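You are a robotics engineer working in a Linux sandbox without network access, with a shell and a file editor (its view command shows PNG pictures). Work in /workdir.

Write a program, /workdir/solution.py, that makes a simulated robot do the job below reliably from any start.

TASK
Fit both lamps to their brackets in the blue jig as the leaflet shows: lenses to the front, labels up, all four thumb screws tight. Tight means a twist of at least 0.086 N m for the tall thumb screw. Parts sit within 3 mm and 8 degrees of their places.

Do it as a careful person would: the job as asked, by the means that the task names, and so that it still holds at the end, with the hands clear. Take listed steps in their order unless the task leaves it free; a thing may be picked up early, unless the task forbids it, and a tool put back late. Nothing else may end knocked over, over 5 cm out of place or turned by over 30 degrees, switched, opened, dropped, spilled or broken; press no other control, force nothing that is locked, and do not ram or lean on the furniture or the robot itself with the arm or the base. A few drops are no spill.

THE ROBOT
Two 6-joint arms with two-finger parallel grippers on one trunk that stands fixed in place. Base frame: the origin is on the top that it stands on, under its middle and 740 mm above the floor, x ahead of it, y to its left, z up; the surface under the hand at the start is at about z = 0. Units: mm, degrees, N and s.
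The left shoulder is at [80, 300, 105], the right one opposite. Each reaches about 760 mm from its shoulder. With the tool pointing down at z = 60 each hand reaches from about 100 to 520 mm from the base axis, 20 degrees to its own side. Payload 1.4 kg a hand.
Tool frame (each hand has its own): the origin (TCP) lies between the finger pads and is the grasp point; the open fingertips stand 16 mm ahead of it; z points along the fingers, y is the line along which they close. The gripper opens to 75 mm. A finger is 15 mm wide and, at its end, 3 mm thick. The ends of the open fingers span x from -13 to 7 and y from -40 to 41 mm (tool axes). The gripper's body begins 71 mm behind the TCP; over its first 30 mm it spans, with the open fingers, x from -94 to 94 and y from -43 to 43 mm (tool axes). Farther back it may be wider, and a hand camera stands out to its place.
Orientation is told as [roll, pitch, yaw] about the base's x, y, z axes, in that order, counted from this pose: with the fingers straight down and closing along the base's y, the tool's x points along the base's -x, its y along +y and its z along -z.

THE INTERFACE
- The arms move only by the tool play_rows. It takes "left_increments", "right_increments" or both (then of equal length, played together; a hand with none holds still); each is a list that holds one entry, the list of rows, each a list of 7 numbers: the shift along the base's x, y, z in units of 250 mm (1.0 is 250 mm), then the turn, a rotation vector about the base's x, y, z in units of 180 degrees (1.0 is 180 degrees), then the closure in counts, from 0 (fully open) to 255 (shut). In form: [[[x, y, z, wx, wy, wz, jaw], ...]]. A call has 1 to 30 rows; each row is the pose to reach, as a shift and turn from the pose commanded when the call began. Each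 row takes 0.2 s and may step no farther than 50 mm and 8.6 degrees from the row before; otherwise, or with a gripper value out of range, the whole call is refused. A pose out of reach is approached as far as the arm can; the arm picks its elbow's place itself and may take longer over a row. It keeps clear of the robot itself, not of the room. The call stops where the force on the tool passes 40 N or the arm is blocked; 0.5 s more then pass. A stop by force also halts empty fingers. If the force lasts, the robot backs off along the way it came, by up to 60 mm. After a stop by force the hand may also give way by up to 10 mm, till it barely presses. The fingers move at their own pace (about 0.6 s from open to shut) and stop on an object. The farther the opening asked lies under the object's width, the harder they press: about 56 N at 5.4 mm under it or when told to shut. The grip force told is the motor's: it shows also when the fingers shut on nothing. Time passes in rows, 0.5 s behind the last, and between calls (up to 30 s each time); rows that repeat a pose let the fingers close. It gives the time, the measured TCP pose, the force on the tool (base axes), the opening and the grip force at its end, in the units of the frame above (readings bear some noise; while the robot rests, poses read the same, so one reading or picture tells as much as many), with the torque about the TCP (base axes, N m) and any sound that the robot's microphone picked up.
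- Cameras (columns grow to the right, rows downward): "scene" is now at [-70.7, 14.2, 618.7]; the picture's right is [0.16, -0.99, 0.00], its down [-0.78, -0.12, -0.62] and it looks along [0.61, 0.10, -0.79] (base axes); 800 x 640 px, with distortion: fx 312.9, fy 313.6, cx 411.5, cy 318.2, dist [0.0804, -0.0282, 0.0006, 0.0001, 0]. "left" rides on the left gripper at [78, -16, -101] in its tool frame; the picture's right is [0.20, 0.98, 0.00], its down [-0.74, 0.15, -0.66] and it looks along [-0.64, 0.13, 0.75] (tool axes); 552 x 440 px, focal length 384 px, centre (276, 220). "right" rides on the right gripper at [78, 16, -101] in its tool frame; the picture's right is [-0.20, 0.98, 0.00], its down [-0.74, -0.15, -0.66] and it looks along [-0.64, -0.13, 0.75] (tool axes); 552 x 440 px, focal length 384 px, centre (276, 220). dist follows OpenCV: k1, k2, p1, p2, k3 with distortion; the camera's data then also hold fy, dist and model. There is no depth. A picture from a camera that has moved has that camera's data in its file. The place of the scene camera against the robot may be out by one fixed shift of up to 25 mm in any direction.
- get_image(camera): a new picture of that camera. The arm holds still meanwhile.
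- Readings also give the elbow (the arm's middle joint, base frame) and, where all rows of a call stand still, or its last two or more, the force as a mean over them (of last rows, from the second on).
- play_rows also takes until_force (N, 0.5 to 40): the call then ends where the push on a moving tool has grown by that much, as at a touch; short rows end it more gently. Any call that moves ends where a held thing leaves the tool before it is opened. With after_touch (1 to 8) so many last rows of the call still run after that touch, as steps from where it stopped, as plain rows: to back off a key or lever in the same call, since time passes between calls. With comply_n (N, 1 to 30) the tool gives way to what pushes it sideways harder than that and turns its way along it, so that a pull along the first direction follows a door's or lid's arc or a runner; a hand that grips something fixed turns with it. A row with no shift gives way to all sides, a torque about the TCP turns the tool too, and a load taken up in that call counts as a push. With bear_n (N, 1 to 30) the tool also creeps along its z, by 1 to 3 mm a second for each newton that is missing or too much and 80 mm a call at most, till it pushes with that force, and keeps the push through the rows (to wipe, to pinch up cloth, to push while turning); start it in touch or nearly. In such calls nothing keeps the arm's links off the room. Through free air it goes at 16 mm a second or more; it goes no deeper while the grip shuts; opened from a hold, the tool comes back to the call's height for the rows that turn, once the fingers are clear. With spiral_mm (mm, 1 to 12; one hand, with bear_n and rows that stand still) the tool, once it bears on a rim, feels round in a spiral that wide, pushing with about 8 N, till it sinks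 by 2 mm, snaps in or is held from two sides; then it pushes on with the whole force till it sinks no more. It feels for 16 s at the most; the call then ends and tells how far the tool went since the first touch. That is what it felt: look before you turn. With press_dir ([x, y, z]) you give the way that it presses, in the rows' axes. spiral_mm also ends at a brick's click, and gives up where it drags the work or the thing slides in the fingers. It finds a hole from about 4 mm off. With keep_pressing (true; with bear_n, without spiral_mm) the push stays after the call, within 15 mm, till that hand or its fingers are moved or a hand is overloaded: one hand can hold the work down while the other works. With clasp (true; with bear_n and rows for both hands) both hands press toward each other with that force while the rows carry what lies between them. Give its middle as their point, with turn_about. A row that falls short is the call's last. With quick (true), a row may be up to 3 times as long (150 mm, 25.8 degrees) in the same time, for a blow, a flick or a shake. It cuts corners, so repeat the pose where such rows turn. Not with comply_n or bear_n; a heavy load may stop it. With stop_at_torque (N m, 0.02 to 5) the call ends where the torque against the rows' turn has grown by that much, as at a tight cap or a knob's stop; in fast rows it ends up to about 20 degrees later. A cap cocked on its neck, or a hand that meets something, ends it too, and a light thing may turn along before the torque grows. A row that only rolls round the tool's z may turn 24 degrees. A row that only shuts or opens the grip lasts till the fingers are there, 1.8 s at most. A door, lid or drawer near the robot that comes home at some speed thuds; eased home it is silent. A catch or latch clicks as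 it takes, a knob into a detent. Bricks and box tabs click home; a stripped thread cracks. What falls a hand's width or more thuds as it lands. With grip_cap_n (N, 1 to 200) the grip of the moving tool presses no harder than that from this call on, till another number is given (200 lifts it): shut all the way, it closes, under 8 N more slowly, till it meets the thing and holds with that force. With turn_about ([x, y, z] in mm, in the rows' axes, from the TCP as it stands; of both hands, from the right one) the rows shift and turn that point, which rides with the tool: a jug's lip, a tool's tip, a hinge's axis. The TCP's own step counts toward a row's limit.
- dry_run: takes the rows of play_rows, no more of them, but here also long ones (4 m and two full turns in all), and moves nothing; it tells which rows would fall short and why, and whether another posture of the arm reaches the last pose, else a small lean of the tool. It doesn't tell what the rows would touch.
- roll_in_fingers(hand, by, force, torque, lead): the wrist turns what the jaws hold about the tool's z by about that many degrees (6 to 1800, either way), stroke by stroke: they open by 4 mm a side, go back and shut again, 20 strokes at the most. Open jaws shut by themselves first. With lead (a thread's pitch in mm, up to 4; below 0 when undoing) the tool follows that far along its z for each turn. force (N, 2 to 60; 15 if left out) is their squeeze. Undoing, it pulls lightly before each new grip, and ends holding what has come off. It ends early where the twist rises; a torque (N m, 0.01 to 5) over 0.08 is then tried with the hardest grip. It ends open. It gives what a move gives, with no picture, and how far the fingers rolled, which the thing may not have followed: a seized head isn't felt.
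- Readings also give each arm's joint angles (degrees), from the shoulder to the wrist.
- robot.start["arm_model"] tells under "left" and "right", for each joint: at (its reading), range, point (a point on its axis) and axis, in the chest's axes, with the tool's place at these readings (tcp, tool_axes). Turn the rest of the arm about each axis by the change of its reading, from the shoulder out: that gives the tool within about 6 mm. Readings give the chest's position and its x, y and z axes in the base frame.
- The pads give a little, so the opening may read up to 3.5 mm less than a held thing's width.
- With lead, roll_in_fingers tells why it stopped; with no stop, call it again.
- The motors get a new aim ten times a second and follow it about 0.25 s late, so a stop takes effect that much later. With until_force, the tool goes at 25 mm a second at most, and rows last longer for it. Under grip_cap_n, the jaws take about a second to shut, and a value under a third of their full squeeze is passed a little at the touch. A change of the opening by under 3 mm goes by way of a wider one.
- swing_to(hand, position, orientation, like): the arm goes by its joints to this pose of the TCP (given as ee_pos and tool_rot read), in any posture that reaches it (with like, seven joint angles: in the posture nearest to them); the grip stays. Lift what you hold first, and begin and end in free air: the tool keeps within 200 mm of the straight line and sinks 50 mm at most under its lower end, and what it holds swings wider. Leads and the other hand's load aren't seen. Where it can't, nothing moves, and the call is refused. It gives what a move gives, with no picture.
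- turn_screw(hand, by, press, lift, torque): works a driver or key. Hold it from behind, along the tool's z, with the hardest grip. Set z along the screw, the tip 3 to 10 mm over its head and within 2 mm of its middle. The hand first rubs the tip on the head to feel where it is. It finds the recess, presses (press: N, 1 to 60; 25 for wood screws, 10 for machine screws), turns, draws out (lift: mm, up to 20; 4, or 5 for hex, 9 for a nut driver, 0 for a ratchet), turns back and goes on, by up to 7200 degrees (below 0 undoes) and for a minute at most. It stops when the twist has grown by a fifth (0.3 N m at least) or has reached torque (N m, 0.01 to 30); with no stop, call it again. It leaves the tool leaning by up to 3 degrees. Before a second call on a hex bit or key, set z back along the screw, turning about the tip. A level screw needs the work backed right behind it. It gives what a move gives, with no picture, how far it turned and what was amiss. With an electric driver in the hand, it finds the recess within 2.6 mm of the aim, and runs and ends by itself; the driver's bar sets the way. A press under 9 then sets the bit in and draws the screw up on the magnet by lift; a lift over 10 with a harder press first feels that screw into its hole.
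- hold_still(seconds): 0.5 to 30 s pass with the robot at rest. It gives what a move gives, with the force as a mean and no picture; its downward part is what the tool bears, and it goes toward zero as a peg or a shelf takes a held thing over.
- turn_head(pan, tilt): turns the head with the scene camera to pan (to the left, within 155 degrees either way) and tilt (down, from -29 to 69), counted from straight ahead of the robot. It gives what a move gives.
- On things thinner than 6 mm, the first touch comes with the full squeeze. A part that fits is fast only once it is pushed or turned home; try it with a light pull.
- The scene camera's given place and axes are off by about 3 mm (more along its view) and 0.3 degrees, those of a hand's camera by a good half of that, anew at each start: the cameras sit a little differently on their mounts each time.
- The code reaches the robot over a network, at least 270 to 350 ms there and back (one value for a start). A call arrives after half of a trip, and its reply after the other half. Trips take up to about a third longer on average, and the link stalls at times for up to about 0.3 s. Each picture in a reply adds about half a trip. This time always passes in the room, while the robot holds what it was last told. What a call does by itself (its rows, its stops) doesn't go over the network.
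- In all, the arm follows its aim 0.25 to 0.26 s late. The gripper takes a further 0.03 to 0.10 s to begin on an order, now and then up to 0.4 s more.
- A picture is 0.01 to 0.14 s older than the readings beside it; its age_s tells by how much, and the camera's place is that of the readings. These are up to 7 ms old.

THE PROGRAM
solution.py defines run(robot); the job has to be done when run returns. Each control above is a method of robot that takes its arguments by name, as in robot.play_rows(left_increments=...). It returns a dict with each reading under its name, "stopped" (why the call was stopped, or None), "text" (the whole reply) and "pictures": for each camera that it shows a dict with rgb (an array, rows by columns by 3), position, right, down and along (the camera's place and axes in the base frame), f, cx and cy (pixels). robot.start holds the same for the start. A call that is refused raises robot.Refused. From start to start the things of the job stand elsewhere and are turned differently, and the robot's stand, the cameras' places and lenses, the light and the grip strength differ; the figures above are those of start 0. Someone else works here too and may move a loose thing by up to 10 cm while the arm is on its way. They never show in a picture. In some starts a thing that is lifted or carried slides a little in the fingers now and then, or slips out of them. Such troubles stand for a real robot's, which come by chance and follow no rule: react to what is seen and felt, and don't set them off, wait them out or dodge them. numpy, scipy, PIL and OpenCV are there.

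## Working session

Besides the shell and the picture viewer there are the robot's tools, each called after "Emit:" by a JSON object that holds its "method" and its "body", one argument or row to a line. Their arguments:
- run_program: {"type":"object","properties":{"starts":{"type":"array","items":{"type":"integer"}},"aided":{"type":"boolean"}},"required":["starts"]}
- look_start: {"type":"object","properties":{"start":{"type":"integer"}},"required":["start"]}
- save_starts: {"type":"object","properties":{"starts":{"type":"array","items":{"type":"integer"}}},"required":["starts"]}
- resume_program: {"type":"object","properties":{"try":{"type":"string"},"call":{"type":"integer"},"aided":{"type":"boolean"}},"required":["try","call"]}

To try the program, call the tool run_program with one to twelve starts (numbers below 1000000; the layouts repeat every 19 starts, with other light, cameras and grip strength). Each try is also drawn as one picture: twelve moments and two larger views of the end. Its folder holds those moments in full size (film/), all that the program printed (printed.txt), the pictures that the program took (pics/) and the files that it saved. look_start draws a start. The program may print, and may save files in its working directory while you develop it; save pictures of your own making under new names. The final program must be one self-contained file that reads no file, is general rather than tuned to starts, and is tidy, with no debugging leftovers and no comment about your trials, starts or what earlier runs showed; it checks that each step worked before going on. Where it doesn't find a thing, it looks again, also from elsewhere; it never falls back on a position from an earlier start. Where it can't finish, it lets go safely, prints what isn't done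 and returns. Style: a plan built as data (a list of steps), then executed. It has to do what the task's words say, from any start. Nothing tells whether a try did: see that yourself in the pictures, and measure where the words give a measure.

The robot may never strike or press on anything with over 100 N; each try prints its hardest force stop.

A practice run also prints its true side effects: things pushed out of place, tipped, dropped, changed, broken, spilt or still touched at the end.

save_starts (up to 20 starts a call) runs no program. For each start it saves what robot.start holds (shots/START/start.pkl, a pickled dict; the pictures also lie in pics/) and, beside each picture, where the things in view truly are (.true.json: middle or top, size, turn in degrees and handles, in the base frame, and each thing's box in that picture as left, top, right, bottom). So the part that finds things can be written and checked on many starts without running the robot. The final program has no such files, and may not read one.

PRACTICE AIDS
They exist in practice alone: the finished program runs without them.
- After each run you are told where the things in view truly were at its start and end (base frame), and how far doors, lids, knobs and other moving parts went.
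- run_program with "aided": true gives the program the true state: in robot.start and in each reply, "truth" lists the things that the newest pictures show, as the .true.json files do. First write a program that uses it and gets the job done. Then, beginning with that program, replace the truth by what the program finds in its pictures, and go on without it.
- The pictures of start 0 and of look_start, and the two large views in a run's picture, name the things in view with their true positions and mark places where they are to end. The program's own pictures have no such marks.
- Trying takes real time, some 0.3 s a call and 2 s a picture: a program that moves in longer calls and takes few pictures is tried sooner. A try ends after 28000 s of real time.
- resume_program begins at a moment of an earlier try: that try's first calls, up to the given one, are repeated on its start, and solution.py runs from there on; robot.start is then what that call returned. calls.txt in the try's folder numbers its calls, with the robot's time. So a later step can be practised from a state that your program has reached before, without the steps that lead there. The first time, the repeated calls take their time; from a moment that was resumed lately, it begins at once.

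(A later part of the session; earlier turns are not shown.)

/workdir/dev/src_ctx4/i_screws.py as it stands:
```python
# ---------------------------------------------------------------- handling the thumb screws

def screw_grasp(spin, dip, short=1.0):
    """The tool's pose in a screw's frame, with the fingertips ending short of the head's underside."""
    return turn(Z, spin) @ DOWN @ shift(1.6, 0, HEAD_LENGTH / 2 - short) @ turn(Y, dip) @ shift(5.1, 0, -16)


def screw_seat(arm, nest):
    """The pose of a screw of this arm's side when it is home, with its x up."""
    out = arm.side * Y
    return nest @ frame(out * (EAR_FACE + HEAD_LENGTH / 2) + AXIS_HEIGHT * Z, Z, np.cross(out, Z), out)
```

```bash
cd /workdir && cat src/i_screws.py src/j_plan.py
```

```text
# ---------------------------------------------------------------- handling the thumb screws

DIP = 30.0  # by how much the fingers lean against a screw's axis
LOWER_TIP = np.array([-5.1, 0, 16])  # the corner of the fingertips that lies deepest along a screw
PITCH = 0.7
TIGHT = 0.086  # N m


def screw_grasp(spin, short=1.0):
    """The tool's pose in a screw's frame, with the fingertips ending short of the head's underside."""
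    return turn(Z, spin) @ DOWN @ shift(1.6, 0, HEAD_LENGTH / 2 - short) @ turn(Y, DIP) @ shift(-LOWER_TIP)


def screw_seat(arm, nest):
    """The pose of a screw of this arm's side when it is home, with its x up."""
    out = arm.side * Y
    return nest @ frame(out * (EAR_FACE + HEAD_LENGTH / 2) + AXIS_HEIGHT * Z, Z, np.cross(out, Z), out)


def choose_screw_grasp(cell, arm, screw):
    """The best way for an arm to hold a screw that stands upright."""
    grasps = [screw_grasp(spin) for spin in range(0, 360, 15)]
    options = [(0, [shift(rise * Z) @ screw.pose @ grasp for rise in (-10, 55)], grasp) for grasp in grasps]
    return cell.choose(arm, options, but=screw)


def can_take(cell, arm, screw):
    try:
        tool = screw.pose @ choose_screw_grasp(cell, arm, screw)
    except OutOfReach:
        return False
    return cell.room(arm, arm.posture(tool, exact=False), cell.obstacles(screw), whole=False) > 8


def see_screw_held(cell, arm):
    """Refine where the head lies between the fingers; the camera looks along the screw."""
    screw, tool = arm.load, arm.pose
    fit = cell.sight(arm.look(), SCREW, tool @ screw.pose, [3, 0.5, 2.5], 0.1, but=screw, axes=tool @ screw.pose)
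    if not holds(arm, SCREW) or fit.share < 0.6:
        raise Trouble("the screw is no longer in the fingers as it was")
    slid = (inv(tool @ screw.pose) @ fit.place)[:3, 3]
    screw.pose = screw.pose @ shift(slid - np.clip(slid[2], -1.5, 1.5) * Z)


def pick_screw(cell, arm, screw):
    """Take a screw that stands in the holder or on the table."""
    for _ in range(4):
        before, grasp = screw.pose, choose_screw_grasp(cell, arm, screw)
        cell.travel(arm, arm.posture(shift(55 * Z) @ screw.pose @ grasp))
        if not seek(cell, arm.look(), screw):
            raise Trouble("the screw is not where it was seen")
        screw.pose = shift(screw.pose[:3, 3])
        if norm((screw.pose - before)[:2, 3]) > 20:
            continue
        arm.open_to(38)
        arm.settle(shift(16 * Z) @ screw.pose @ grasp, tolerance=2, tries=2)
        if see_standing(cell, arm.look(), screw, 2):
            break
    else:
        raise Trouble("the screw does not stay in one place")
    arm.settle(shift(screw.pose[:3, 3] + 0.4 * Z) @ grasp, tolerance=1.0, pace=4)
    close_on(cell, arm, screw, inv(screw_grasp(0)))
    arm.ease(shift(12 * Z) @ arm.pose, pace=3)
    arm.move(shift(25 * Z) @ arm.pose)
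    see_screw_held(cell, arm)


def meeting_place(cell):
    """A screw, stood where the table is clear and both arms can hold it."""
    boxes, places = cell.obstacles(), []
    for x, y in product(range(155, 245, 15), range(-120, 121, 20)):
        beyond = [np.abs(apply(to_box, [x, y, 5]) - (low + high) / 2) - (high - low) / 2 for to_box, low, high in boxes]
        free = min(norm(np.maximum(each, 0)) for each in beyond)
        places.append((min(free, 70) - 0.1 * abs(y) - 0.1 * abs(x - 190), x, y))
    for _, x, y in sorted(places, reverse=True):
        screw = Thing(SCREW, shift(x, y, SHANK_LENGTH + HEAD_LENGTH / 2))
        if all(can_take(cell, arm, screw) for arm in cell.arms.values()):
            return screw
    raise OutOfReach("there is no place that both hands reach")


def stand_screw(cell, arm):
    """Stand the held screw on its shank for the other hand."""
    screw, place = arm.load, meeting_place(cell)
    tool = place.pose @ choose_screw_grasp(cell, arm, place)
    cell.travel(arm, arm.posture(shift(55 * Z) @ tool))
    arm.settle(shift(8 * Z) @ tool, tolerance=2, tries=2)
    tool = arm.feel_down(tool, apply(screw.pose, -place.pose[2, 3] * Z))
    arm.ease(shift(0.5 * Z) @ tool)
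    stood = shift(*(arm.pose @ screw.pose)[:2, 3], place.pose[2, 3])
    arm.open_to(38)
    arm.load, screw.pose = None, stood
    cell.things.append(screw)
    arm.move(shift(20 * Z) @ arm.pose, shift(55 * Z) @ arm.pose, pace=7)


def fetch_screw(cell, arm):
    """Get a screw into this hand, by way of the other one if none is in its reach."""
    other = cell.other(arm)
    screws = sorted(cell.loose(SCREW), key=lambda screw: (screw.in_holder, -screw.pose[1, 3]))
    screw = other.load or next((screw for screw in screws if can_take(cell, arm, screw)), None)
    if screw is None:
        screw = next((screw for screw in screws if can_take(cell, other, screw)), None)
        if screw is None:
            raise Trouble("no screw is in sight and in reach")
        cell.park(arm)
        pick_screw(cell, other, screw)
    if other.load:
        stand_screw(cell, other)
    cell.park(other)
    pick_screw(cell, arm, screw)


def press_lamp(cell, arm, number):
    """Press a lamp down into its nest with the shut fingers."""
    top = apply(cell.nest(number, arm), [-6, 6 * arm.side, AXIS_HEIGHT + LAMP_HALF_HEIGHT])
    options = []
    for roll, dip in product(range(-40, 50, 10), (32, 40, 48)):
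        tool = shift(top) @ from_side(arm, roll, dip) @ shift(-5, 0, -16)
        options.append((-0.1 * abs(roll) - 0.2 * abs(dip - 44), [shift(-8 * Z) @ tool, shift(35 * Z) @ tool], tool))
    tool = cell.choose(arm, options)
    arm.open_to(0)
    cell.travel(arm, arm.posture(shift(35 * Z) @ tool))
    arm.settle(shift(7 * Z) @ tool, tolerance=2, tries=2)
    arm.ease(shift(-3 * Z) @ tool, pace=2, push=-12 * Z)
    if norm((arm.pose - tool)[:3, 3] * [0.5, 0.5, 1]) > 7:
        raise Trouble(f"the {arm.hand} hand does not rest on the lamp")


def bear_down(arm):
    arm.play(arm.shaken(arm.joints, push=-7 * Z))


def grip_lamp(cell, arm, number):
    """Hold a lamp by its front and back and press it down, so that it cannot turn along with its screw."""
    tip = cell.nest(number, arm) @ shift(2.7, 7 * arm.side, AXIS_HEIGHT + 10)
    tools = [(dip, tip @ from_side(arm, 0, dip) @ shift(-16 * Z)) for dip in range(28, 54, 4)]
    tool = cell.choose(arm, [(-0.2 * abs(dip - 42), [tool, backed(tool, 45)], tool) for dip, tool in tools])
    arm.open_to(75)
    cell.travel(arm, arm.posture(backed(tool, 45)))
    arm.settle(backed(tool, 45), tolerance=3, tries=2)
    arm.settle(tool, tolerance=1.2, tries=2)
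    arm.open_to(0)
    if abs(arm.opening - LAMP_DEPTH) > 7:
        raise Trouble(f"the {arm.hand} hand did not close on the lamp")
    bear_down(arm)


class Screwing:
    """One hand's work on one screw. Its place is told by how far out from home it is, and by the hand's spin."""

    def __init__(self, cell, arm, number):
        self.cell, self.arm, self.number = cell, arm, number
        self.seat, self.in_hand = screw_seat(arm, cell.nest(number, arm)), inv(screw_grasp(0))
        self.spins = self.free_spins()
        self.middle, self.sweep = np.median(self.spins), self.spins[0] - self.spins[-1]
        self.screw, self.turned = None, 0.0

    def tool(self, spin, out, aside=(0, 0)):
        return self.seat @ shift(*aside, out) @ turn(Z, spin) @ inv(self.in_hand)

    def place(self):
        """Where the hand has the head, in the seat's frame."""
        return (inv(self.seat) @ self.arm.pose @ self.in_hand)[:3, 3]

    def out(self):
        """How far from home the head should be by now."""
        return max(3.3 - PITCH * self.turned / 360, 0.7)

    def free_spins(self):
        """The longest stroke that the arm can make about the screw, in the sense that tightens it."""
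        boxes, runs, last = self.cell.obstacles(), [], None
        for spin in np.arange(75, -76, -7.5):
            postures = [self.arm.posture(self.tool(spin, out)) for out in (0, 12)]
            if any(q is None for q in postures) or self.cell.room(self.arm, postures[0], boxes, whole=False) < 8:
                last = None
                continue
            if last is None or np.abs(postures[0] - last).max() > 20:
                runs.append([])
            runs[-1].append(spin)
            last = postures[0]
        spins = max(runs, key=len, default=[])
        if len(spins) < 5:
            raise OutOfReach(f"the {self.arm.hand} hand has no room to turn the screw")
        return sorted(sorted(spins, key=abs)[:12], reverse=True)

    def approach(self):
        arm = self.arm
        self.in_hand = arm.load.pose if arm.load else inv(screw_grasp(0))
        self.cell.travel(arm, arm.posture(self.tool(self.middle, 45), exact=False))

    def take_aim(self):
        """Come close and see where the nest is from there."""
        arm = self.arm
        arm.settle(self.tool(self.middle, 16), tolerance=2, tries=2)
        self.seat = screw_seat(arm, see_nest(self.cell, arm, arm.look(), self.number))

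    def try_thread(self, aside):
        """Push the screw through the ear and begin to turn it; tells whether it then withstands a light pull."""
        arm, end = self.arm, max(self.middle - 30, self.spins[-1])
        self.take_aim()
        arm.settle(self.tool(self.middle, 12, aside), tolerance=0.7)
        self.screw, self.turned, arm.load = Thing(SCREW, self.seat, fitted=True), 0.0, None
        self.cell.things.append(self.screw)
        arm.ease(self.tool(self.middle, -1.5, aside), pace=1.0)
        arm.ease(self.tool(end, -1.5, aside), pace=25)
        pulled = self.place()[2] + 11
        arm.ease(self.tool(end, pulled, aside), pace=3)
        if self.place()[2] > pulled - 2.5:
            self.cell.things.remove(self.screw)
            self.screw, arm.load = None, Thing(SCREW, self.in_hand)
            return False
        arm.ease(self.tool(end, pulled - 11, aside), pace=6)
        return True

    def start_thread(self):
        if not any(self.try_thread(aside) for aside in [(0, 0), (-1.2, 0), (1.2, 0), (0, 1.2), (0, -1.2)]):
            raise Trouble("the screw does not take in its thread")
        self.in_hand = inv(screw_grasp(0))
        for _ in range(3):
            self.stroke()

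    def regain_head(self):
        """Bring the open fingers back around the head, and forget the screw if it has fallen out."""
        arm = self.arm
        arm.open_to(40)
        self.take_aim()
        arm.ease(self.tool(self.middle, self.out()), pace=3)
        arm.open_to(0)
        if not holds(arm, SCREW):
            self.cell.things.remove(self.screw)
            self.screw = None
            raise Trouble("the screw is no longer in the lamp")

    def stroke(self, **limit):
        """Take a fresh grip on the head and turn it on; tells whether a limit on the torque stopped it."""
        arm, joints, path = self.arm, self.arm.joints, []
        for spin in self.spins[::-1]:
            joints = arm.chain.solve(self.tool(spin, self.out()), joints, 3, LEANING)[0]
            path.append(joints)
        here = heading(inv(self.seat) @ arm.pose @ self.in_hand)
        back = arm.led([q for q, spin in zip(path, self.spins[::-1]) if spin > here] or path[-1:])
        arm.play([arm.command] + back + back[-1:], [34] * (1 + len(back)) + [0])
        if not holds(arm, SCREW):
            raise Trouble("the fingers lost the screw's head")
        stopped = arm.play(arm.led(path[-2::-1], path[-1]), **limit)
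        self.turned += self.spins[0] - heading(inv(self.seat) @ arm.pose @ self.in_hand)
        return stopped

    def tighten(self):
        """Turn on till several strokes in a row are stopped by about twice the twist that is asked."""
        stops = 0
        for _ in range(int(3600 / self.sweep)):
            stops = stops + 1 if self.stroke(stop_at_torque=2 * TIGHT) else 0
            if stops >= 3 and self.turned > 900:
                return
            if stops:
                bear_down(self.cell.other(self.arm))
        raise Trouble("the screw does not get tight")


def back_off(arm):
    """Draw the hand back along its fingers, which first let go of whatever is not their load."""
    if arm.load is None and 5 < arm.opening < 60:
        arm.play([arm.braced(arm.joints)] * 2)
        arm.open_to(arm.opening + 20)
    arm.ease(backed(arm.pose, 16), pace=4)
    arm.move(backed(arm.pose, 30))


def fit_screw(cell, hand, number):
    """Put a screw through an ear into the lamp and tighten it, while the other hand holds the lamp."""
    arm = cell.arms[hand]
    helper = cell.other(arm)
    work = cell.screwings[hand, number] = cell.screwings.get((hand, number)) or Screwing(cell, arm, number)
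    if not (arm.load or work.screw):
        fetch_screw(cell, arm)
    work.approach()
    if work.screw:
        grip_lamp(cell, helper, number)
        work.regain_head()
    else:
        press_lamp(cell, helper, number)
        work.start_thread()
        back_off(helper)
        grip_lamp(cell, helper, number)
    work.tighten()
    for each in (arm, helper):
        back_off(each)
        each.open_to(75)


# ---------------------------------------------------------------- the plan

FRONT, REAR = 0, 1
ATTEMPTS = 5


def clear_hands(cell):
    for arm in cell.arms.values():
        cell.park(arm)


PLAN = [
    ("find the jig", get_ready, ()),
    ("calibrate the arms on the jig", calibrate, ()),
    ("put a bracket into the rear nest", seat_part, (BRACKET, REAR)),
    ("put a bracket into the front nest", seat_part, (BRACKET, FRONT)),
    ("put a lamp into the rear bracket", seat_part, (LAMP, REAR)),
    ("put a lamp into the front bracket", seat_part, (LAMP, FRONT)),
    ("fit and tighten the rear lamp's left screw", fit_screw, ("left", REAR)),
    ("fit and tighten the front lamp's left screw", fit_screw, ("left", FRONT)),
    ("fit and tighten the rear lamp's right screw", fit_screw, ("right", REAR)),
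    ("fit and tighten the front lamp's right screw", fit_screw, ("right", FRONT)),
    ("take the hands away", clear_hands, ()),
]


def regroup(cell):
    """After a mishap, draw the hands back and look over the table anew."""
    for arm in cell.arms.values():
        if arm.load and not holds(arm, arm.load.shape):
            arm.load = None
        if arm.pose[2, 3] < 160:
            with suppress(Trouble):
                back_off(arm)
        if not arm.load:
            arm.open_to(75)
    if cell.jig is not None:
        survey(cell)


def carry_out(cell, title, step, arguments):
    """Attempt one step of the plan until it works; tells whether it did."""
    for attempt in range(ATTEMPTS):
        try:
            if attempt:
                regroup(cell)
            step(cell, *arguments)
            return True
        except (Trouble, cell.robot.Refused) as trouble:
            print(f"Could not {title}: {trouble}.")
    return False


def run(robot):
    cell = Cell(robot)
    for number, entry in enumerate(PLAN):
        if not carry_out(cell, *entry):
            print("Not done: " + "; ".join(title for title, _, _ in PLAN[number:]) + ".")
            return
    print("Both lamps are fitted and all four screws are tight.")
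```

```bash
cd /workdir && cat src/b_vision.py src/e_find.py
```

```text
# ---------------------------------------------------------------- fitting solid models to pictures

def box(x0, x1, y0, y1, z0, z1):
    return np.array([[x, y, z] for x in (x0, x1) for y in (y0, y1) for z in (z0, z1)], float)


def flat(outline, axis, at):
    return np.insert(np.array(outline, float), axis, at, 1)


def prism(outline, axis, low, high):
    return np.vstack([flat(outline, axis, low), flat(outline, axis, high)])


def circle(radius, corners=24):
    angle = np.arange(corners) * 2 * np.pi / corners
    return radius * np.column_stack([np.cos(angle), np.sin(angle)])


def oblong(a, b):
    return np.array([[a, b], [-a, b], [-a, -b], [a, -b]], float)


def rounded(a, b, radius):
    arc = circle(radius, 16)
    return np.vstack([np.roll(arc, -4 * k, 0)[:5] + corner for k, corner in enumerate(oblong(a - radius, b - radius))])


def dotted(solid, spacing):
    """Points about spacing apart all over the faces of a box."""
    low, high = solid.min(0), solid.max(0)
    axes = [np.linspace(a, b, int((b - a) / spacing) + 2) for a, b in zip(low, high)]
    points = np.stack(np.meshgrid(*axes), -1).reshape(-1, 3)
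    return points[((points == low) | (points == high)).any(1)]


def both_sides(*solids):
    return [solid * [1, side, 1] for side in (1, -1) for solid in solids]


class Shape:
    """Convex solids of one tone ("blue" or "dark"), and bright marks given as (outline, normal)."""

    def __init__(self, tone, solids, marks=()):
        self.tone, self.solids, self.marks, self.planes = tone, solids, marks, []
        self.corners = np.vstack(solids + [outline for outline, _ in marks])
        edges, first = [], 0
        for solid in solids:
            hull = ConvexHull(solid)
            normals = hull.equations[:, :3]
            self.planes.append(np.unique(hull.equations.round(5), axis=0))
            for i, (triangle, neighbours) in enumerate(zip(hull.simplices, hull.neighbors)):
                for k, j in enumerate(neighbours):
                    if j > i and normals[i] @ normals[j] < 0.9999:
                        edges.append(np.r_[np.delete(triangle, k) + first, 0, normals[i], normals[j]])
            first += len(solid)
        for outline, normal in marks:
            for i in range(len(outline)):
                inward = unit(outline.mean(0) - (outline[i] + outline[i - 1]) / 2)
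                edges.append(np.r_[first + i, first + (i - 1) % len(outline), 1, normal, inward])
            first += len(outline)
        edges = np.array(edges)
        self.ends, self.is_mark = edges[:, :2].astype(int), edges[:, 2] > 0
        self.face_a, self.face_b = edges[:, 3:6], edges[:, 6:]

    def hides(self, eye, points):
        """Which points lie behind one of the solids, seen from the eye."""
        ways, hidden = unit(eye - points), np.zeros(len(points), bool)
        for planes in self.planes:
            rate = ways @ planes[:, :3].T
            cut = -(points @ planes[:, :3].T + planes[:, 3] + 0.05) / np.where(np.abs(rate) < 1e-9, 1e-9, rate)
            enter = np.maximum(np.where(rate < 0, cut, -1e9).max(1), 0)
            leave = np.minimum(np.where(rate >= 0, cut, 1e9).min(1), norm(eye - points, axis=1))
            hidden |= leave - enter > 0.4
        return hidden

    def edge_points(self, eye, spacing):
        """Visible points on edges: edge numbers, places along them, and which of them lie on a solid's rim."""
        a, b = self.corners[self.ends.T]
        front_a, front_b = ((eye - a) * self.face_a).sum(1) > 0, ((eye - a) * self.face_b).sum(1) > 0
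        rim = (front_a != front_b) & ~self.is_mark
        crease = front_a & ((self.face_a * self.face_b).sum(1) < 0.85) & (self.tone == "blue")
        facing = (unit(eye - a) * self.face_a).sum(1) > 0.3
        chosen = np.flatnonzero(np.where(self.is_mark, facing, rim | crease))
        counts = np.maximum(1, np.round(norm(b - a, axis=1)[chosen] / spacing)).astype(int)
        edge = np.repeat(chosen, counts)
        along = np.concatenate([(np.arange(n) + 0.5) / n for n in counts])[:, None]
        seen = self.is_mark[edge] | ~self.hides(eye, a[edge] + along * (b - a)[edge])
        return edge[seen], along[seen], rim[edge[seen]]


class View:
    """A picture as a pinhole camera would take it, with the camera's reported pose."""

    def __init__(self, picture):
        self.rgb = picture["rgb"]
        self.pose = frame(picture["position"], picture["right"], picture["down"], picture["along"])
        self.focal = np.array([picture["f"], picture.get("fy", picture["f"])], float)
        self.centre = np.array([picture["cx"], picture["cy"]], float)
        if picture.get("dist") is not None:
            matrix = np.array([[self.focal[0], 0, self.centre[0]], [0, self.focal[1], self.centre[1]], [0, 0, 1]])
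            self.rgb = cv2.undistort(self.rgb, matrix, np.array(picture["dist"], float))
        self.smooth = cv2.GaussianBlur(self.rgb.astype(np.float32), (0, 0), 0.8)
        red, green, blue = np.moveaxis(self.smooth, 2, 0)
        self.blueness = (blue - (red + green) / 2) / (red + green + blue + 30)
        self.brightness = np.log(self.smooth.mean(2) + 25)
        self.blocked = np.zeros(self.rgb.shape[:2], bool)

    def pixels(self, points):
        return points[..., :2] / np.maximum(points[..., 2:], 1.0) * self.focal + self.centre

    def rays(self, pixels):
        pixels = np.asarray(pixels, float)
        return unit(np.concatenate([(pixels - self.centre) / self.focal, np.ones(pixels.shape[:-1] + (1,))], -1))

    def cover(self, solids, pose, grow=0):
        """The pixels covered by solids at this pose in the camera's frame."""
        mask = np.zeros(self.rgb.shape[:2], np.uint8)
        for solid in solids:
            points = apply(pose, solid)
            points = points[points[:, 2] > 10]
            if len(points) > 2:
                outline = cv2.convexHull((np.clip(self.pixels(points), -3000, 3000) * 8).astype(np.int32))
                cv2.fillConvexPoly(mask, outline, 1, shift=3)
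        return (cv2.dilate(mask, np.ones((2 * grow + 1,) * 2, np.uint8)) if grow else mask) > 0


def sample(image, pixels):
    pixels = pixels.astype(np.float32)
    return cv2.remap(image, pixels[..., 0], pixels[..., 1], cv2.INTER_LINEAR, borderMode=cv2.BORDER_REPLICATE)


class Edges:
    """A shape's edges as they should appear at a pose, and the picture's edges found across each of them."""

    def __init__(self, view, shape, pose, reach, others=()):
        eye = inv(pose)[:3, 3]
        edge, along, rim = shape.edge_points(eye, min(max(norm(eye), 100), 400) / 100)
        a, b = shape.corners[shape.ends[edge].T]
        points, mark = a + along * (b - a), shape.is_mark[edge]
        across = unit(np.cross(b - a, eye - points))
        bright_side = shape.face_b[edge] + shape.face_a[edge] * ~mark[:, None]
        across *= np.sign((across * bright_side).sum(1, keepdims=True))
        pixels = view.pixels(apply(pose, points))
        tangent = unit(view.pixels(apply(pose, points + 0.01 * unit(b - a))) - pixels)
        normal = tangent[:, ::-1] * [1, -1]
        normal *= np.sign(((view.pixels(apply(pose, points + 0.01 * across)) - pixels) * normal).sum(1, keepdims=True))
        size = np.array(view.rgb.shape[1::-1])
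        inside = (apply(pose, points)[:, 2] > 10) & (pixels > 3).all(1) & (pixels < size - 4).all(1)
        at, beside = (np.clip(p, 0, size - 1).round().astype(int) for p in (pixels, pixels + 2.5 * normal))
        outline = rim & ~view.cover(shape.solids, pose)[beside[:, 1], beside[:, 0]]
        use = inside & ~view.blocked[at[:, 1], at[:, 0]] & (outline | mark | (shape.tone == "blue"))
        for other, where in others:
            to_other = inv(where) @ pose
            use[use] = ~other.hides(apply(to_other, eye), apply(to_other, points[use] + across[use]))
            if other.tone == "dark" == shape.tone:
                use &= mark | ~view.cover(other.solids, where)[beside[:, 1], beside[:, 0]]
        self.view, self.edge, self.along = view, edge[use], along[use]
        self.points, self.pixels, self.normal = points[use], pixels[use], normal[use]
        self.signed = (outline | mark)[use]
        if use.any():
            self._search(shape.tone, reach)

    def _search(self, tone, reach):
        steps = np.arange(-np.ceil(reach) - 2, np.ceil(reach) + 2.1, 0.5)
        line = self.pixels[:, None] + self.normal[:, None] * steps[:, None]
        colour, level = sample(self.view.smooth, line), sample(self.view.brightness, line)
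        slope = norm(colour[:, 2:] - colour[:, :-2], axis=2)
        before, here, after = slope[:, 1:-3], slope[:, 2:-2], slope[:, 3:-1]
        peak = (here >= before) & (here > after)
        self.offsets = steps[3:-3] + 0.25 * peak * (before - after) / np.minimum(before - 2 * here + after, -1e-6)
        if tone == "blue":
            blue = sample(self.view.blueness, line)
            contrast = (blue[:, :-6] - blue[:, 6:]) / 0.12
            contrast = np.where(self.signed[:, None], contrast, here / 12 * (blue[:, 3:-3] > 0.12))
        else:
            contrast = (level[:, 6:] - level[:, :-6]) / 0.25
        self.strength = peak * np.clip(contrast, 0, 1) ** 2

    def match(self, pose, width):
        """Each point's distance from its edge in pixels, its weight, and the distance's slopes by a nudge."""
        points = apply(pose, self.points)
        moved = ((self.view.pixels(points) - self.pixels) * self.normal).sum(1)
        errors = moved[:, None] - self.offsets
        belief = self.strength * np.exp(-0.5 * (errors / width) ** 2)
        total = belief.sum(1)
        rate = self.normal * self.view.focal / points[:, 2:]
        rate = np.column_stack([rate, -(rate * points[:, :2]).sum(1) / points[:, 2]])
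        slopes = np.column_stack([rate, np.radians(np.cross(points - pose[:3, 3], rate))])
        return (belief * errors).sum(1) / (total + 1e-9), total / (total + 0.15), slopes


class Fit:
    """A shape's pose in the camera's frame, drawn from a guess onto the picture's edges.

    doubt is the guess's covariance; reach is how many pixels it may be off; others are (shape, pose) in the way.
    """

    def __init__(self, view, shape, guess, doubt, reach=8.0, others=()):
        self.pose, self.support, self.share, self.information = guess, 0.0, 0.0, np.zeros((6, 6))
        prior, width = inv(doubt), reach / 1.5
        for last in [False] * int(np.ceil(np.log(width / 0.8) / np.log(1.5)) + 1) + [True]:
            edges = Edges(view, shape, self.pose, 2.5 * width + 1, others)
            if len(edges.points) < 10:
                self.support = self.share = 0.0
                return
            for _ in range(5):
                errors, weights, slopes = edges.match(self.pose, width)
                trust = weights / (4 * width ** 2)
                self.information = slopes.T @ (slopes * trust[:, None])
                pull = slopes.T @ (errors * trust) + prior @ gap(self.pose, guess)
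                self.pose = nudged(self.pose, -np.linalg.solve(self.information + prior, pull))
            if last:
                self.support = weights[edges.signed].sum() / 0.87
                self.share = self.support / max(edges.signed.sum(), 1)
            width = max(width / 1.5, 0.8)


def spread(mm, degrees, axes=np.eye(4)):
    """The covariance of a pose from its likely shifts and turns along the given axes."""
    both = np.kron(np.eye(2), axes[:3, :3])
    return both @ np.diag(np.r_[np.ones(3) * mm, np.ones(3) * degrees] ** 2) @ both.T


def slide(view, shape, pose, likeness, reach):
    """Swing a pose about the camera till the shape covers what looks most like it."""
    mask = view.cover(shape.solids, pose)[::2, ::2]
    if not mask.any():
        return pose
    r = int(reach) // 2
    score = cv2.copyMakeBorder((likeness * ~view.blocked)[::2, ::2].astype(np.float32), r, r, r, r, cv2.BORDER_CONSTANT)
    score = cv2.matchTemplate(score, mask.astype(np.float32), cv2.TM_CCORR)
    move = (np.array(np.unravel_index(score.argmax(), score.shape))[::-1] - r) * 2
    middle = np.argwhere(mask).mean(0)[::-1] * 2
    return turn(np.degrees(np.cross(view.rays(middle), view.rays(middle + move)))) @ pose


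# ---------------------------------------------------------------- finding things that stand on the table

def darkness(view):
    """From 0 to 1, how much each pixel looks like a black part rather than the mat or the jig."""
    red, green, blue = np.moveaxis(view.smooth, 2, 0)
    level = view.smooth.mean(2)
    mat = (green > 1.08 * red) & (green > 1.03 * blue) & ~view.blocked
    ground = np.percentile(level[mat] if mat.sum() > 3000 else level[~view.blocked], 65)
    return np.clip((0.6 - level / ground) / 0.22, 0, 1) * (view.blueness < 0.12)


def blueness(view):
    return np.clip((view.blueness - 0.11) / 0.1, 0, 1)


def paleness(view):
    """1 where a pixel looks like paper, the wall or the screws' holder rather than the mat."""
    red, green, _ = np.moveaxis(view.smooth, 2, 0)
    mat = (green > 1.15 * red) & ~view.blocked
    ground = np.median(red[mat]) if mat.any() else 60.0
    return ((red > 1.35 * ground) & (red > 0.88 * green)).astype(np.float32)


def on_level(view, pixels, height):
    """Where the rays through pixels meet a level plane."""
    rays, eye = view.rays(pixels) @ view.pose[:3, :3].T, view.pose[:3, 3]
    return eye + rays * (height - eye[2]) / np.minimum(rays[..., 2:], -1e-3)


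def search(view, shape, likeness, stances, where):
    """Poses at which the shape's outline matches the picture, as (score, pose), the best first.

    stances are the poses to try, less their place on the table; where tells which places may be tried.
    """
    size = norm(np.ptp(shape.corners, axis=0))
    middle = (shape.corners.min(0) + shape.corners.max(0)) / 2
    height, to_camera = apply(stances[0], middle)[2], inv(view.pose)
    seeds = on_level(view, np.argwhere((likeness > 0.5) & ~view.blocked)[:, ::-1], height)
    seeds = seeds[where(seeds) & (norm(seeds - view.pose[:3, 3], axis=1) < 1100)]
    cells, which = np.unique((seeds[:, :2] // (size / 3)), axis=0, return_inverse=True)
    found = []
    for members in (seeds[which.ravel() == k] for k in range(len(cells))):
        seed = members.mean(0)
        centre = apply(to_camera, seed)
        scale = view.focal[0] / centre[2]
        if len(members) < 0.004 * (size * scale) ** 2:
            continue
        zoom = 40 / (size * scale)
        corner = view.pixels(centre) - 40 / zoom
        warp = np.column_stack([np.eye(2), -corner]) * zoom
        patch, known = (cv2.warpAffine(cv2.blur(image.astype(np.float32), (int(1 / zoom) | 1,) * 2), warp, (80, 80))
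                        for image in (likeness * ~view.blocked, ~view.blocked))
        patch += 0.4 * (1 - known)
        for stance in stances:
            pose = shift(seed - apply(stance, middle)) @ stance
            stencil = outline_stencil(view, shape, to_camera @ pose, corner + 12 / zoom, zoom)
            scores = cv2.matchTemplate(patch, stencil, cv2.TM_CCORR)
            move = np.array(np.unravel_index(scores.argmax(), scores.shape))[::-1] - 12
            pose = shift(on_level(view, view.pixels(centre) + move / zoom, height) - seed) @ pose
            found.append((float(scores.max()), pose))
    return sorted((entry for entry in found if where(entry[1][None, :3, 3])[0]), key=lambda entry: -entry[0])


def outline_stencil(view, shape, pose, corner, zoom):
    """Weights that add up to 1 inside the shape's outline and to -1 in a band around it."""
    def drawn(solids):
        mask = np.zeros((112, 112), np.uint8)
        for solid in solids:
            points = np.clip((view.pixels(apply(pose, solid)) - corner) * zoom * 2 + 0.5, -999, 999)
            cv2.fillConvexPoly(mask, cv2.convexHull((points * 8).astype(np.int32)), 1, shift=3)
        return cv2.resize(mask.astype(np.float32), (56, 56), interpolation=cv2.INTER_AREA)

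    eye = inv(pose)[:3, 3]
    whole = drawn(shape.solids)
    marks = drawn([outline for outline, normal in shape.marks if (eye - outline[0]) @ normal > 0])
    band = cv2.dilate(whole, cv2.getStructuringElement(cv2.MORPH_ELLIPSE, (9, 9))) - whole + 0.3 * marks
    inside = whole - marks
    return inside / max(inside.sum(), 1) - band / max(band.sum(), 1)


def apart(found, distance, least):
    """The best of the poses that lie near one another."""
    kept = []
    for score, pose in found:
        if score >= least and all(norm(pose[:2, 3] - other[:2, 3]) > distance for _, other in kept):
            kept.append((score, pose))
    return kept


def upright(height, headings):
    return [shift(0, 0, height) @ turn(Z, angle) for angle in headings]
```

```bash
cd /workdir && cat dev/hook.py dev/full.py dev/mock.py dev/res.py dev/mk.sh dev/ed.py
```

```text
# ======== dev hooks
import pickle as _pk, os as _os, time as _time, traceback as _tb
np.set_printoptions(precision=2,suppress=True,linewidth=200)
_N={'call':0,'pic':0,'t':0}; _VIEWS=[]
NAME={id(JIG):'JIG',id(NEST):'NEST',id(BRACKET):'BRACKET',id(LAMP):'LAMP',id(SCREW):'SCREW'}
class Spy:
    def __init__(s,r): _N['robot']=s; s.r=r; s.start=r.start; s.Refused=r.Refused; s.verbose=False
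    def __getattr__(s,n):
        f=getattr(s.r,n)
        def g(**k):
            o=f(**k); _N['call']+=1
            if 't' in o: _N['t']=o['t']
            if _N['t']>_N.get('cap',2300): raise RuntimeError('time cap')
            if o.get('pictures') and o.get('truth'): _N['truth']=o['truth']
            if o.get('stopped'): say(f"STOPPED {n}: {o['stopped']}")
            extra={a:b for a,b in o.items() if not a.startswith(('left_','right_','chest','head','right joints','left joints')) and a not in('stops so far','stopped','text','t','pictures','taken','truth')}
            if extra: say('  NOTE',n,extra)
            return o
        return g
_LOG=open('log.txt','w')
def say(*a): print(f"[{_N['call']} {_N['t']:.0f}s]",*a,flush=True,file=_LOG)
def tell(*a): say(*a); print(f"[{_N['call']} {_N['t']:.0f}s]",*a,flush=True)
_vi=View.__init__
def _vinit(s,p):
    _vi(s,p); s.no=_N['call']; s.items=[]; _VIEWS.append(s)
    while len(_VIEWS)>1: _flush(_VIEWS.pop(0))
View.__init__=_vinit
def _flush(v):
    _os.makedirs('dbg',exist_ok=True)
    d={k:x for k,x in v.__dict__.items() if k not in('smooth','blueness','brightness','rgb','blocked')}
    d['png']=cv2.imencode('.jpg',v.rgb[...,::-1],[1,96,cv2.IMWRITE_JPEG_SAMPLING_FACTOR,cv2.IMWRITE_JPEG_SAMPLING_FACTOR_444])[1]; d['blocked']=np.packbits(v.blocked)
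    _pk.dump(d,open(f'dbg/{v.no:04d}.pkl','wb'))
_fi=Fit.__init__
def _finit(s,view,shape,guess,doubt,reach=8.0,others=()):
    _fi(s,view,shape,guess,doubt,reach,others)
    view.items.append(dict(name=NAME.get(id(shape),'?'),pose=s.pose,guess=guess,share=s.share,support=s.support,doubt=doubt,reach=reach,others=[(NAME.get(id(a)),b) for a,b in others]))
Fit.__init__=_finit
_sight=Cell.sight
def _s(s,view,shape,pose,*a,**k):
    f=_sight(s,view,shape,pose,*a,**k); say('  sight',NAME.get(id(shape)),f'share {f.share:.2f} n {f.support:.0f} at',f.place[:3,3],'moved',gap(f.place,pose)); return f
Cell.sight=_s
_settle=Arm.settle
def _st(s,goal,*a,**k):
    c=_N['call']; m=_settle(s,goal,*a,**k); say('  settle',s.hand,f"{_N['call']-c} calls",gap(s.pose,goal),'bias',s.bias); return m
Arm.settle=_st
_play=Arm.play
def _pl(s,path,*a,**k):
    try: return _play(s,path,*a,**k)
    finally: say('    play',s.hand[0],len(path),'at',s.pose[:3,3],'q-cmd',s.joints-path[-1]+s.bias,'open',s.opening,s.reply[s.hand+'_gripper_force'],'F',s.reply[s.hand+'_wrist_force'])
Arm.play=_pl
_ease=Arm.ease
def _ea(s,*g,**k):
    o=_ease(s,*g,**k); say('  ease',s.hand,gap(s.pose,g[-1]),k.get('push','')); return o
Arm.ease=_ea
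_look=Arm.look
def _lk(s):
    v=_look(s); v.hand=s.hand; v.tool=s.pose; v.mount=s.mount; v.opening=s.opening; return v
Arm.look=_lk
def things(cell):
    for t in cell.things: say('   ',NAME[id(t.shape)],t.pose[:3,3],f'head {heading(t.pose):.0f} lean {lean(t.pose):.0f}',t.fitted,round(getattr(t,'score',0),2))
class _P(_pk.Pickler):
    def persistent_id(s,o):
        if isinstance(o,Spy): return 'robot'
        if isinstance(o,Shape): return NAME[id(o)]
        if isinstance(o,type) and o.__name__ in('Cell','Arm','Chain','Thing'): return o.__name__
def checkpoint(cell,tag=''):
    _os.makedirs('ck',exist_ok=True)
    for a in cell.arms.values(): a.reply={k:v for k,v in a.reply.items() if k!='pictures'}
    def enc(o):
        if isinstance(o,(Cell,Arm,Chain,Thing,Screwing)):
            if id(o) not in memo: memo[id(o)]=d={'__cls':type(o).__name__}; d.update({k:enc(v) for k,v in o.__dict__.items()})
            return memo[id(o)]
        if isinstance(o,Spy): return ('__ref','robot')
        if isinstance(o,Shape): return ('__ref',NAME[id(o)])
        if isinstance(o,list): return [enc(v) for v in o]
        if isinstance(o,dict): return {k:enc(v) for k,v in o.items()}
        return o
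    memo={}; _pk.dump(enc(cell),open(f"ck/{_N['call']:04d}.pkl",'wb')); say('checkpoint',tag)
def restore(path,robot):
    memo={}; G=globals()
    def dec(o):
        if isinstance(o,dict) and '__cls' in o:
            if id(o) not in memo:
                memo[id(o)]=n=object.__new__(G[o['__cls']]); n.__dict__.update({k:dec(v) for k,v in o.items() if k!='__cls'})
            return memo[id(o)]
        if isinstance(o,tuple) and len(o)==2 and isinstance(o[0],str) and o[0]=='__ref': return robot if o[1]=='robot' else G[o[1]]
        if isinstance(o,list): return [dec(v) for v in o]
        if isinstance(o,dict): return {k:dec(v) for k,v in o.items()}
        return o
    _N['call']=int(_os.path.basename(path)[:4])
    return dec(_pk.load(open(path,'rb')))
_run=run
def run(robot):
    try: main(Spy(robot))
    except Exception: tell(_tb.format_exc()[-700:])
    finally:
        for v in _VIEWS: _flush(v)

def truth(robot,tag='',near=(300,20),cam='right'):
    o=robot.get_image(camera=cam); T=o.get('truth') or []
    if isinstance(T,dict): T=T.get('things',T)
    say('      TRUE',tag,[(t['name'].split()[-1],t['centre'],t['yaw'],t['tilt'],{k:v for k,v in t.items() if k not in('name','centre','yaw','tilt','size','box','foot_top_z')}) for t in T if abs(t['centre'][0]-near[0])<50 and abs(t['centre'][1]-near[1])<90])
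    return o

_AIDED=[None]
def near_truth(cam,at,r=75,names=('screw','bracket','lamp')):
    "aided only: the true things near a point"
    robot=_N['robot']
    if 'truth' not in robot.start and not _AIDED[0]: return ''
    T=robot.get_image(camera=cam).get('truth') or []
    return [(t['name'].split()[-1],[int(c) for c in t['centre']],t['yaw'],t['tilt']) for t in T if t['name'].split()[-1] in names and norm(np.array(t['centre'][:2])-at[:2])<r]
def _wrap(name,after):
    G=globals(); f=G[name]
    def g(*a,**k):
        say('>',name)
        o=f(*a,**k); after(o,*a,**k); return o
    G[name]=g
_wrap('lower_into',lambda o,cell,arm,n,x:say('LOWERED',o,x,gap(arm.pose@arm.load.pose,seat_of(arm.load.shape,cell.nest(n,arm))),near_truth(arm.hand,cell.nest(n)[:3,3])))
_wrap('take',lambda o,cell,arm,th,g:say('TAKEN',gap(th.pose,inv(g)),arm.opening))
_wrap('pick_screw',lambda o,cell,arm,th:say('PICKED',th.pose[:3,3],arm.opening,arm.reply[arm.hand+'_gripper_force'],(arm.pose@th.pose)[:3,3],near_truth(arm.hand,arm.pose[:3,3],25)))
_wrap('stand_screw',lambda o,cell,arm:say('STOOD',cell.things[-1].pose[:3,3],near_truth(arm.hand,arm.pose[:3,3],40)))
_wrap('grip_lamp',lambda o,cell,arm,n:say('GRIPPED',arm.pose[:3,3]-cell.nest(n)[:3,3],arm.opening,arm.reply[arm.hand+'_wrist_force'],near_truth(arm.hand,cell.nest(n)[:3,3])))
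_wrap('press_lamp',lambda o,cell,arm,n:say('HELD',arm.pose[:3,3]-cell.nest(n)[:3,3],arm.reply[arm.hand+'_wrist_force']))
def _sv(o,cell,*a):
    things(cell); say('TRUTH',[(t['name'].split()[-1],[int(c) for c in t['centre']],t['yaw'],t['tilt']) for t in _N.get('truth',[]) if 'leaflet' not in t['name']])
_wrap('survey',_sv)
_fd=Arm.feel_down
def _fdn(s,goal,tip):
    o=_fd(s,goal,tip); say('  FELT',(o-goal)[2,3].round(1)); return o
Arm.feel_down=_fdn
_stt=Screwing.try_thread
def _sth(s,aside):
    o=_stt(s,aside); say('THREAD',o,aside,s.place(),near_truth(s.arm.hand,s.cell.nest(s.number)[:3,3])); return o
Screwing.try_thread=_sth
def twist(s):
    arm=s.arm; force, torque = (np.array(arm.reply[f"{arm.hand}_{name}"]) for name in ("wrist_force", "ft_torque"))
    return (torque + np.cross((arm.pose - arm.pose @ s.in_hand)[:3, 3] / 1000, force)) @ s.seat[:3, 2]
_sk=Screwing.stroke
def _stk(s,**k):
    out=s.out(); o=None
    try: o=_sk(s,**k); return o
    finally:
        h=s.cell.other(s.arm); s.count=getattr(s,'count',0)+1
        say('STROKE',o,f'{s.turned:.0f} out {out:.1f}',s.place(),f'spin {heading(inv(s.seat)@s.arm.pose@s.in_hand):.0f}',f'twist {twist(s):.3f}',s.arm.opening,'helper',h.pose[:3,3]-s.cell.nest(s.number)[:3,3],near_truth(s.arm.hand,s.cell.nest(s.number)[:3,3]) if o or s.count%4==0 else '')
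Screwing.stroke=_stk
_print=print
def play_plan(cell,first=0,last=99):
    for k,entry in enumerate(PLAN):
        if first<=k<=last:
            say('=====',k,entry[0]); 
            if not carry_out(cell,*entry): tell('GAVE UP',k); return
            checkpoint(cell,f'after step {k}')
    tell('DONE')
def print(*a,**k):
    if 'file' not in k and not k: say('PRINT',*a)
    _print(*a,**k)
def resume(robot,*paths):
    "the checkpoint that matches robot.start"
    def d(p):
        c=restore('/workdir/runs/'+p,robot); t=max(a.reply['t'] for a in c.arms.values())
        return abs(t-robot.start['t'])+0.01*norm(np.array(c.left.reply['left_ee_pos'])-robot.start['left_ee_pos'])
    p=min(paths,key=d); cell=restore('/workdir/runs/'+p,robot); say('resumed',p); _AIDED[0]=True
    return cell
def main(robot):
    global ATTEMPTS; ATTEMPTS=3
    play_plan(Cell(robot))
# kinematic mock: smoke test of the whole plan without vision
from t_reach import *
class Mock:
    class Refused(Exception): pass
    def __init__(s,start):
        s.start=start; s.state={k:v for k,v in start.items() if k!='pictures'}; s.calls=0; s.rows=0
        s.ch={h:Chain(start,h) for h in SIDE}
        s.P={h:tool_pose(start[h+'_ee_pos'],start[h+'_tool_rot']) for h in SIDE}
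        s.q={h:s.ch[h].solve(s.P[h],np.array(start[h+'_joint angles'])[JOINTS])[0] for h in SIDE}
        s.tq=0
    def reply(s,stopped=None):
        s.calls+=1; o=dict(s.state,stopped=stopped,text=stopped or '')
        for h,P in s.P.items():
            o[h+'_ee_pos']=list(P[:3,3]); o[h+'_tool_rot']=list(Rotation.from_matrix((P@inv(DOWN))[:3,:3]).as_euler('xyz',degrees=True)); o[h+'_joint angles']=list(np.insert(s.q[h],2,0))
        return o
    def play_rows(s,stop_at_torque=None,**k):
        (n,(rows,)),=k.items(); h=n.split('_')[0]; P0=last=s.P[h]; assert 1<=len(rows)<=30
        for r in rows:
            P=nudged(P0,np.array(r[:6])*np.repeat([250,180],3)); g=gap(P,last); assert norm(g[:3])<=50 and norm(g[3:])<=8.6,g; assert 0<=r[6]<=255
            last=P; s.q[h],miss=s.ch[h].solve(P,s.q[h]); s.rows+=1
            if miss>1: print('MISS',h,miss,s.q[h])
        s.P[h]=last; s.state[h+'_opening']=75*(1-r[6]/255) if r[6]<255 else 50
        if stop_at_torque:
            s.tq+=1
            if s.tq%20>15: return s.reply('stopped: torque; the commanded pose is now the measured one')
        return s.reply()
    def swing_to(s,**k): return s.reply()
    def hold_still(s,**k): return s.reply()
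def mockcell(st,seated=False):
    cell=truecell(st,seated); m=Mock(cell.robot.start); cell.robot=m
    for a in cell.arms.values(): a.robot=m; a.look=lambda:None
    return cell
class _F: share=1; support=99
def _sight(s,view,shape,pose,*a,**k): f=_F(); f.place=pose; return f
Cell.sight=_sight; seek=lambda cell,view,thing,*a:True; holds=lambda a,s:True; survey=lambda *a,**k:None
Screwing.place=lambda s:np.zeros(3)
import lib; COMPLIANCE*=0; SAG*=0; FRICTION*=0
for n in ('seek','holds','survey'): setattr(lib,n,globals()[n])
if __name__=='__main__':
  for st in eval(sys.argv[1]):
    cell=mockcell(st); t0=time.time(); clear_hands(cell)
    for title,step,args in PLAN[2:]:
        try: step(cell,*args)
        except Trouble as e: print(st,'TROUBLE',title,e); break
    print(st,'calls',cell.robot.calls,'rows',cell.robot.rows,f'{time.time()-t0:.0f}s',flush=True)
def main(robot):
    global ATTEMPTS; ATTEMPTS=1
    cell=resume(robot,'025_start0/ck/0154.pkl','025_start2/ck/0146.pkl'); play_plan(cell,6,6)
#!/bin/bash
# usage: mk.sh experiment.py
cd /workdir; cat src/[a-z]_*.py dev/hook.py dev/$1 > solution.py; python -c "import ast;ast.parse(open('solution.py').read())" && wc -l solution.py
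def sub(f,a,b,n=1):
    s=open(f).read(); assert s.count(a)>=1,(f,a)
    if n==1: assert s.count(a)==1,(f,a,s.count(a))
    open(f,'w').write(s.replace(a,b))
def between(f,a,b,new):
    s=open(f).read(); i=s.index(a); j=s.index(b,i) if b else len(s); open(f,'w').write(s[:i]+new+s[j:])
```

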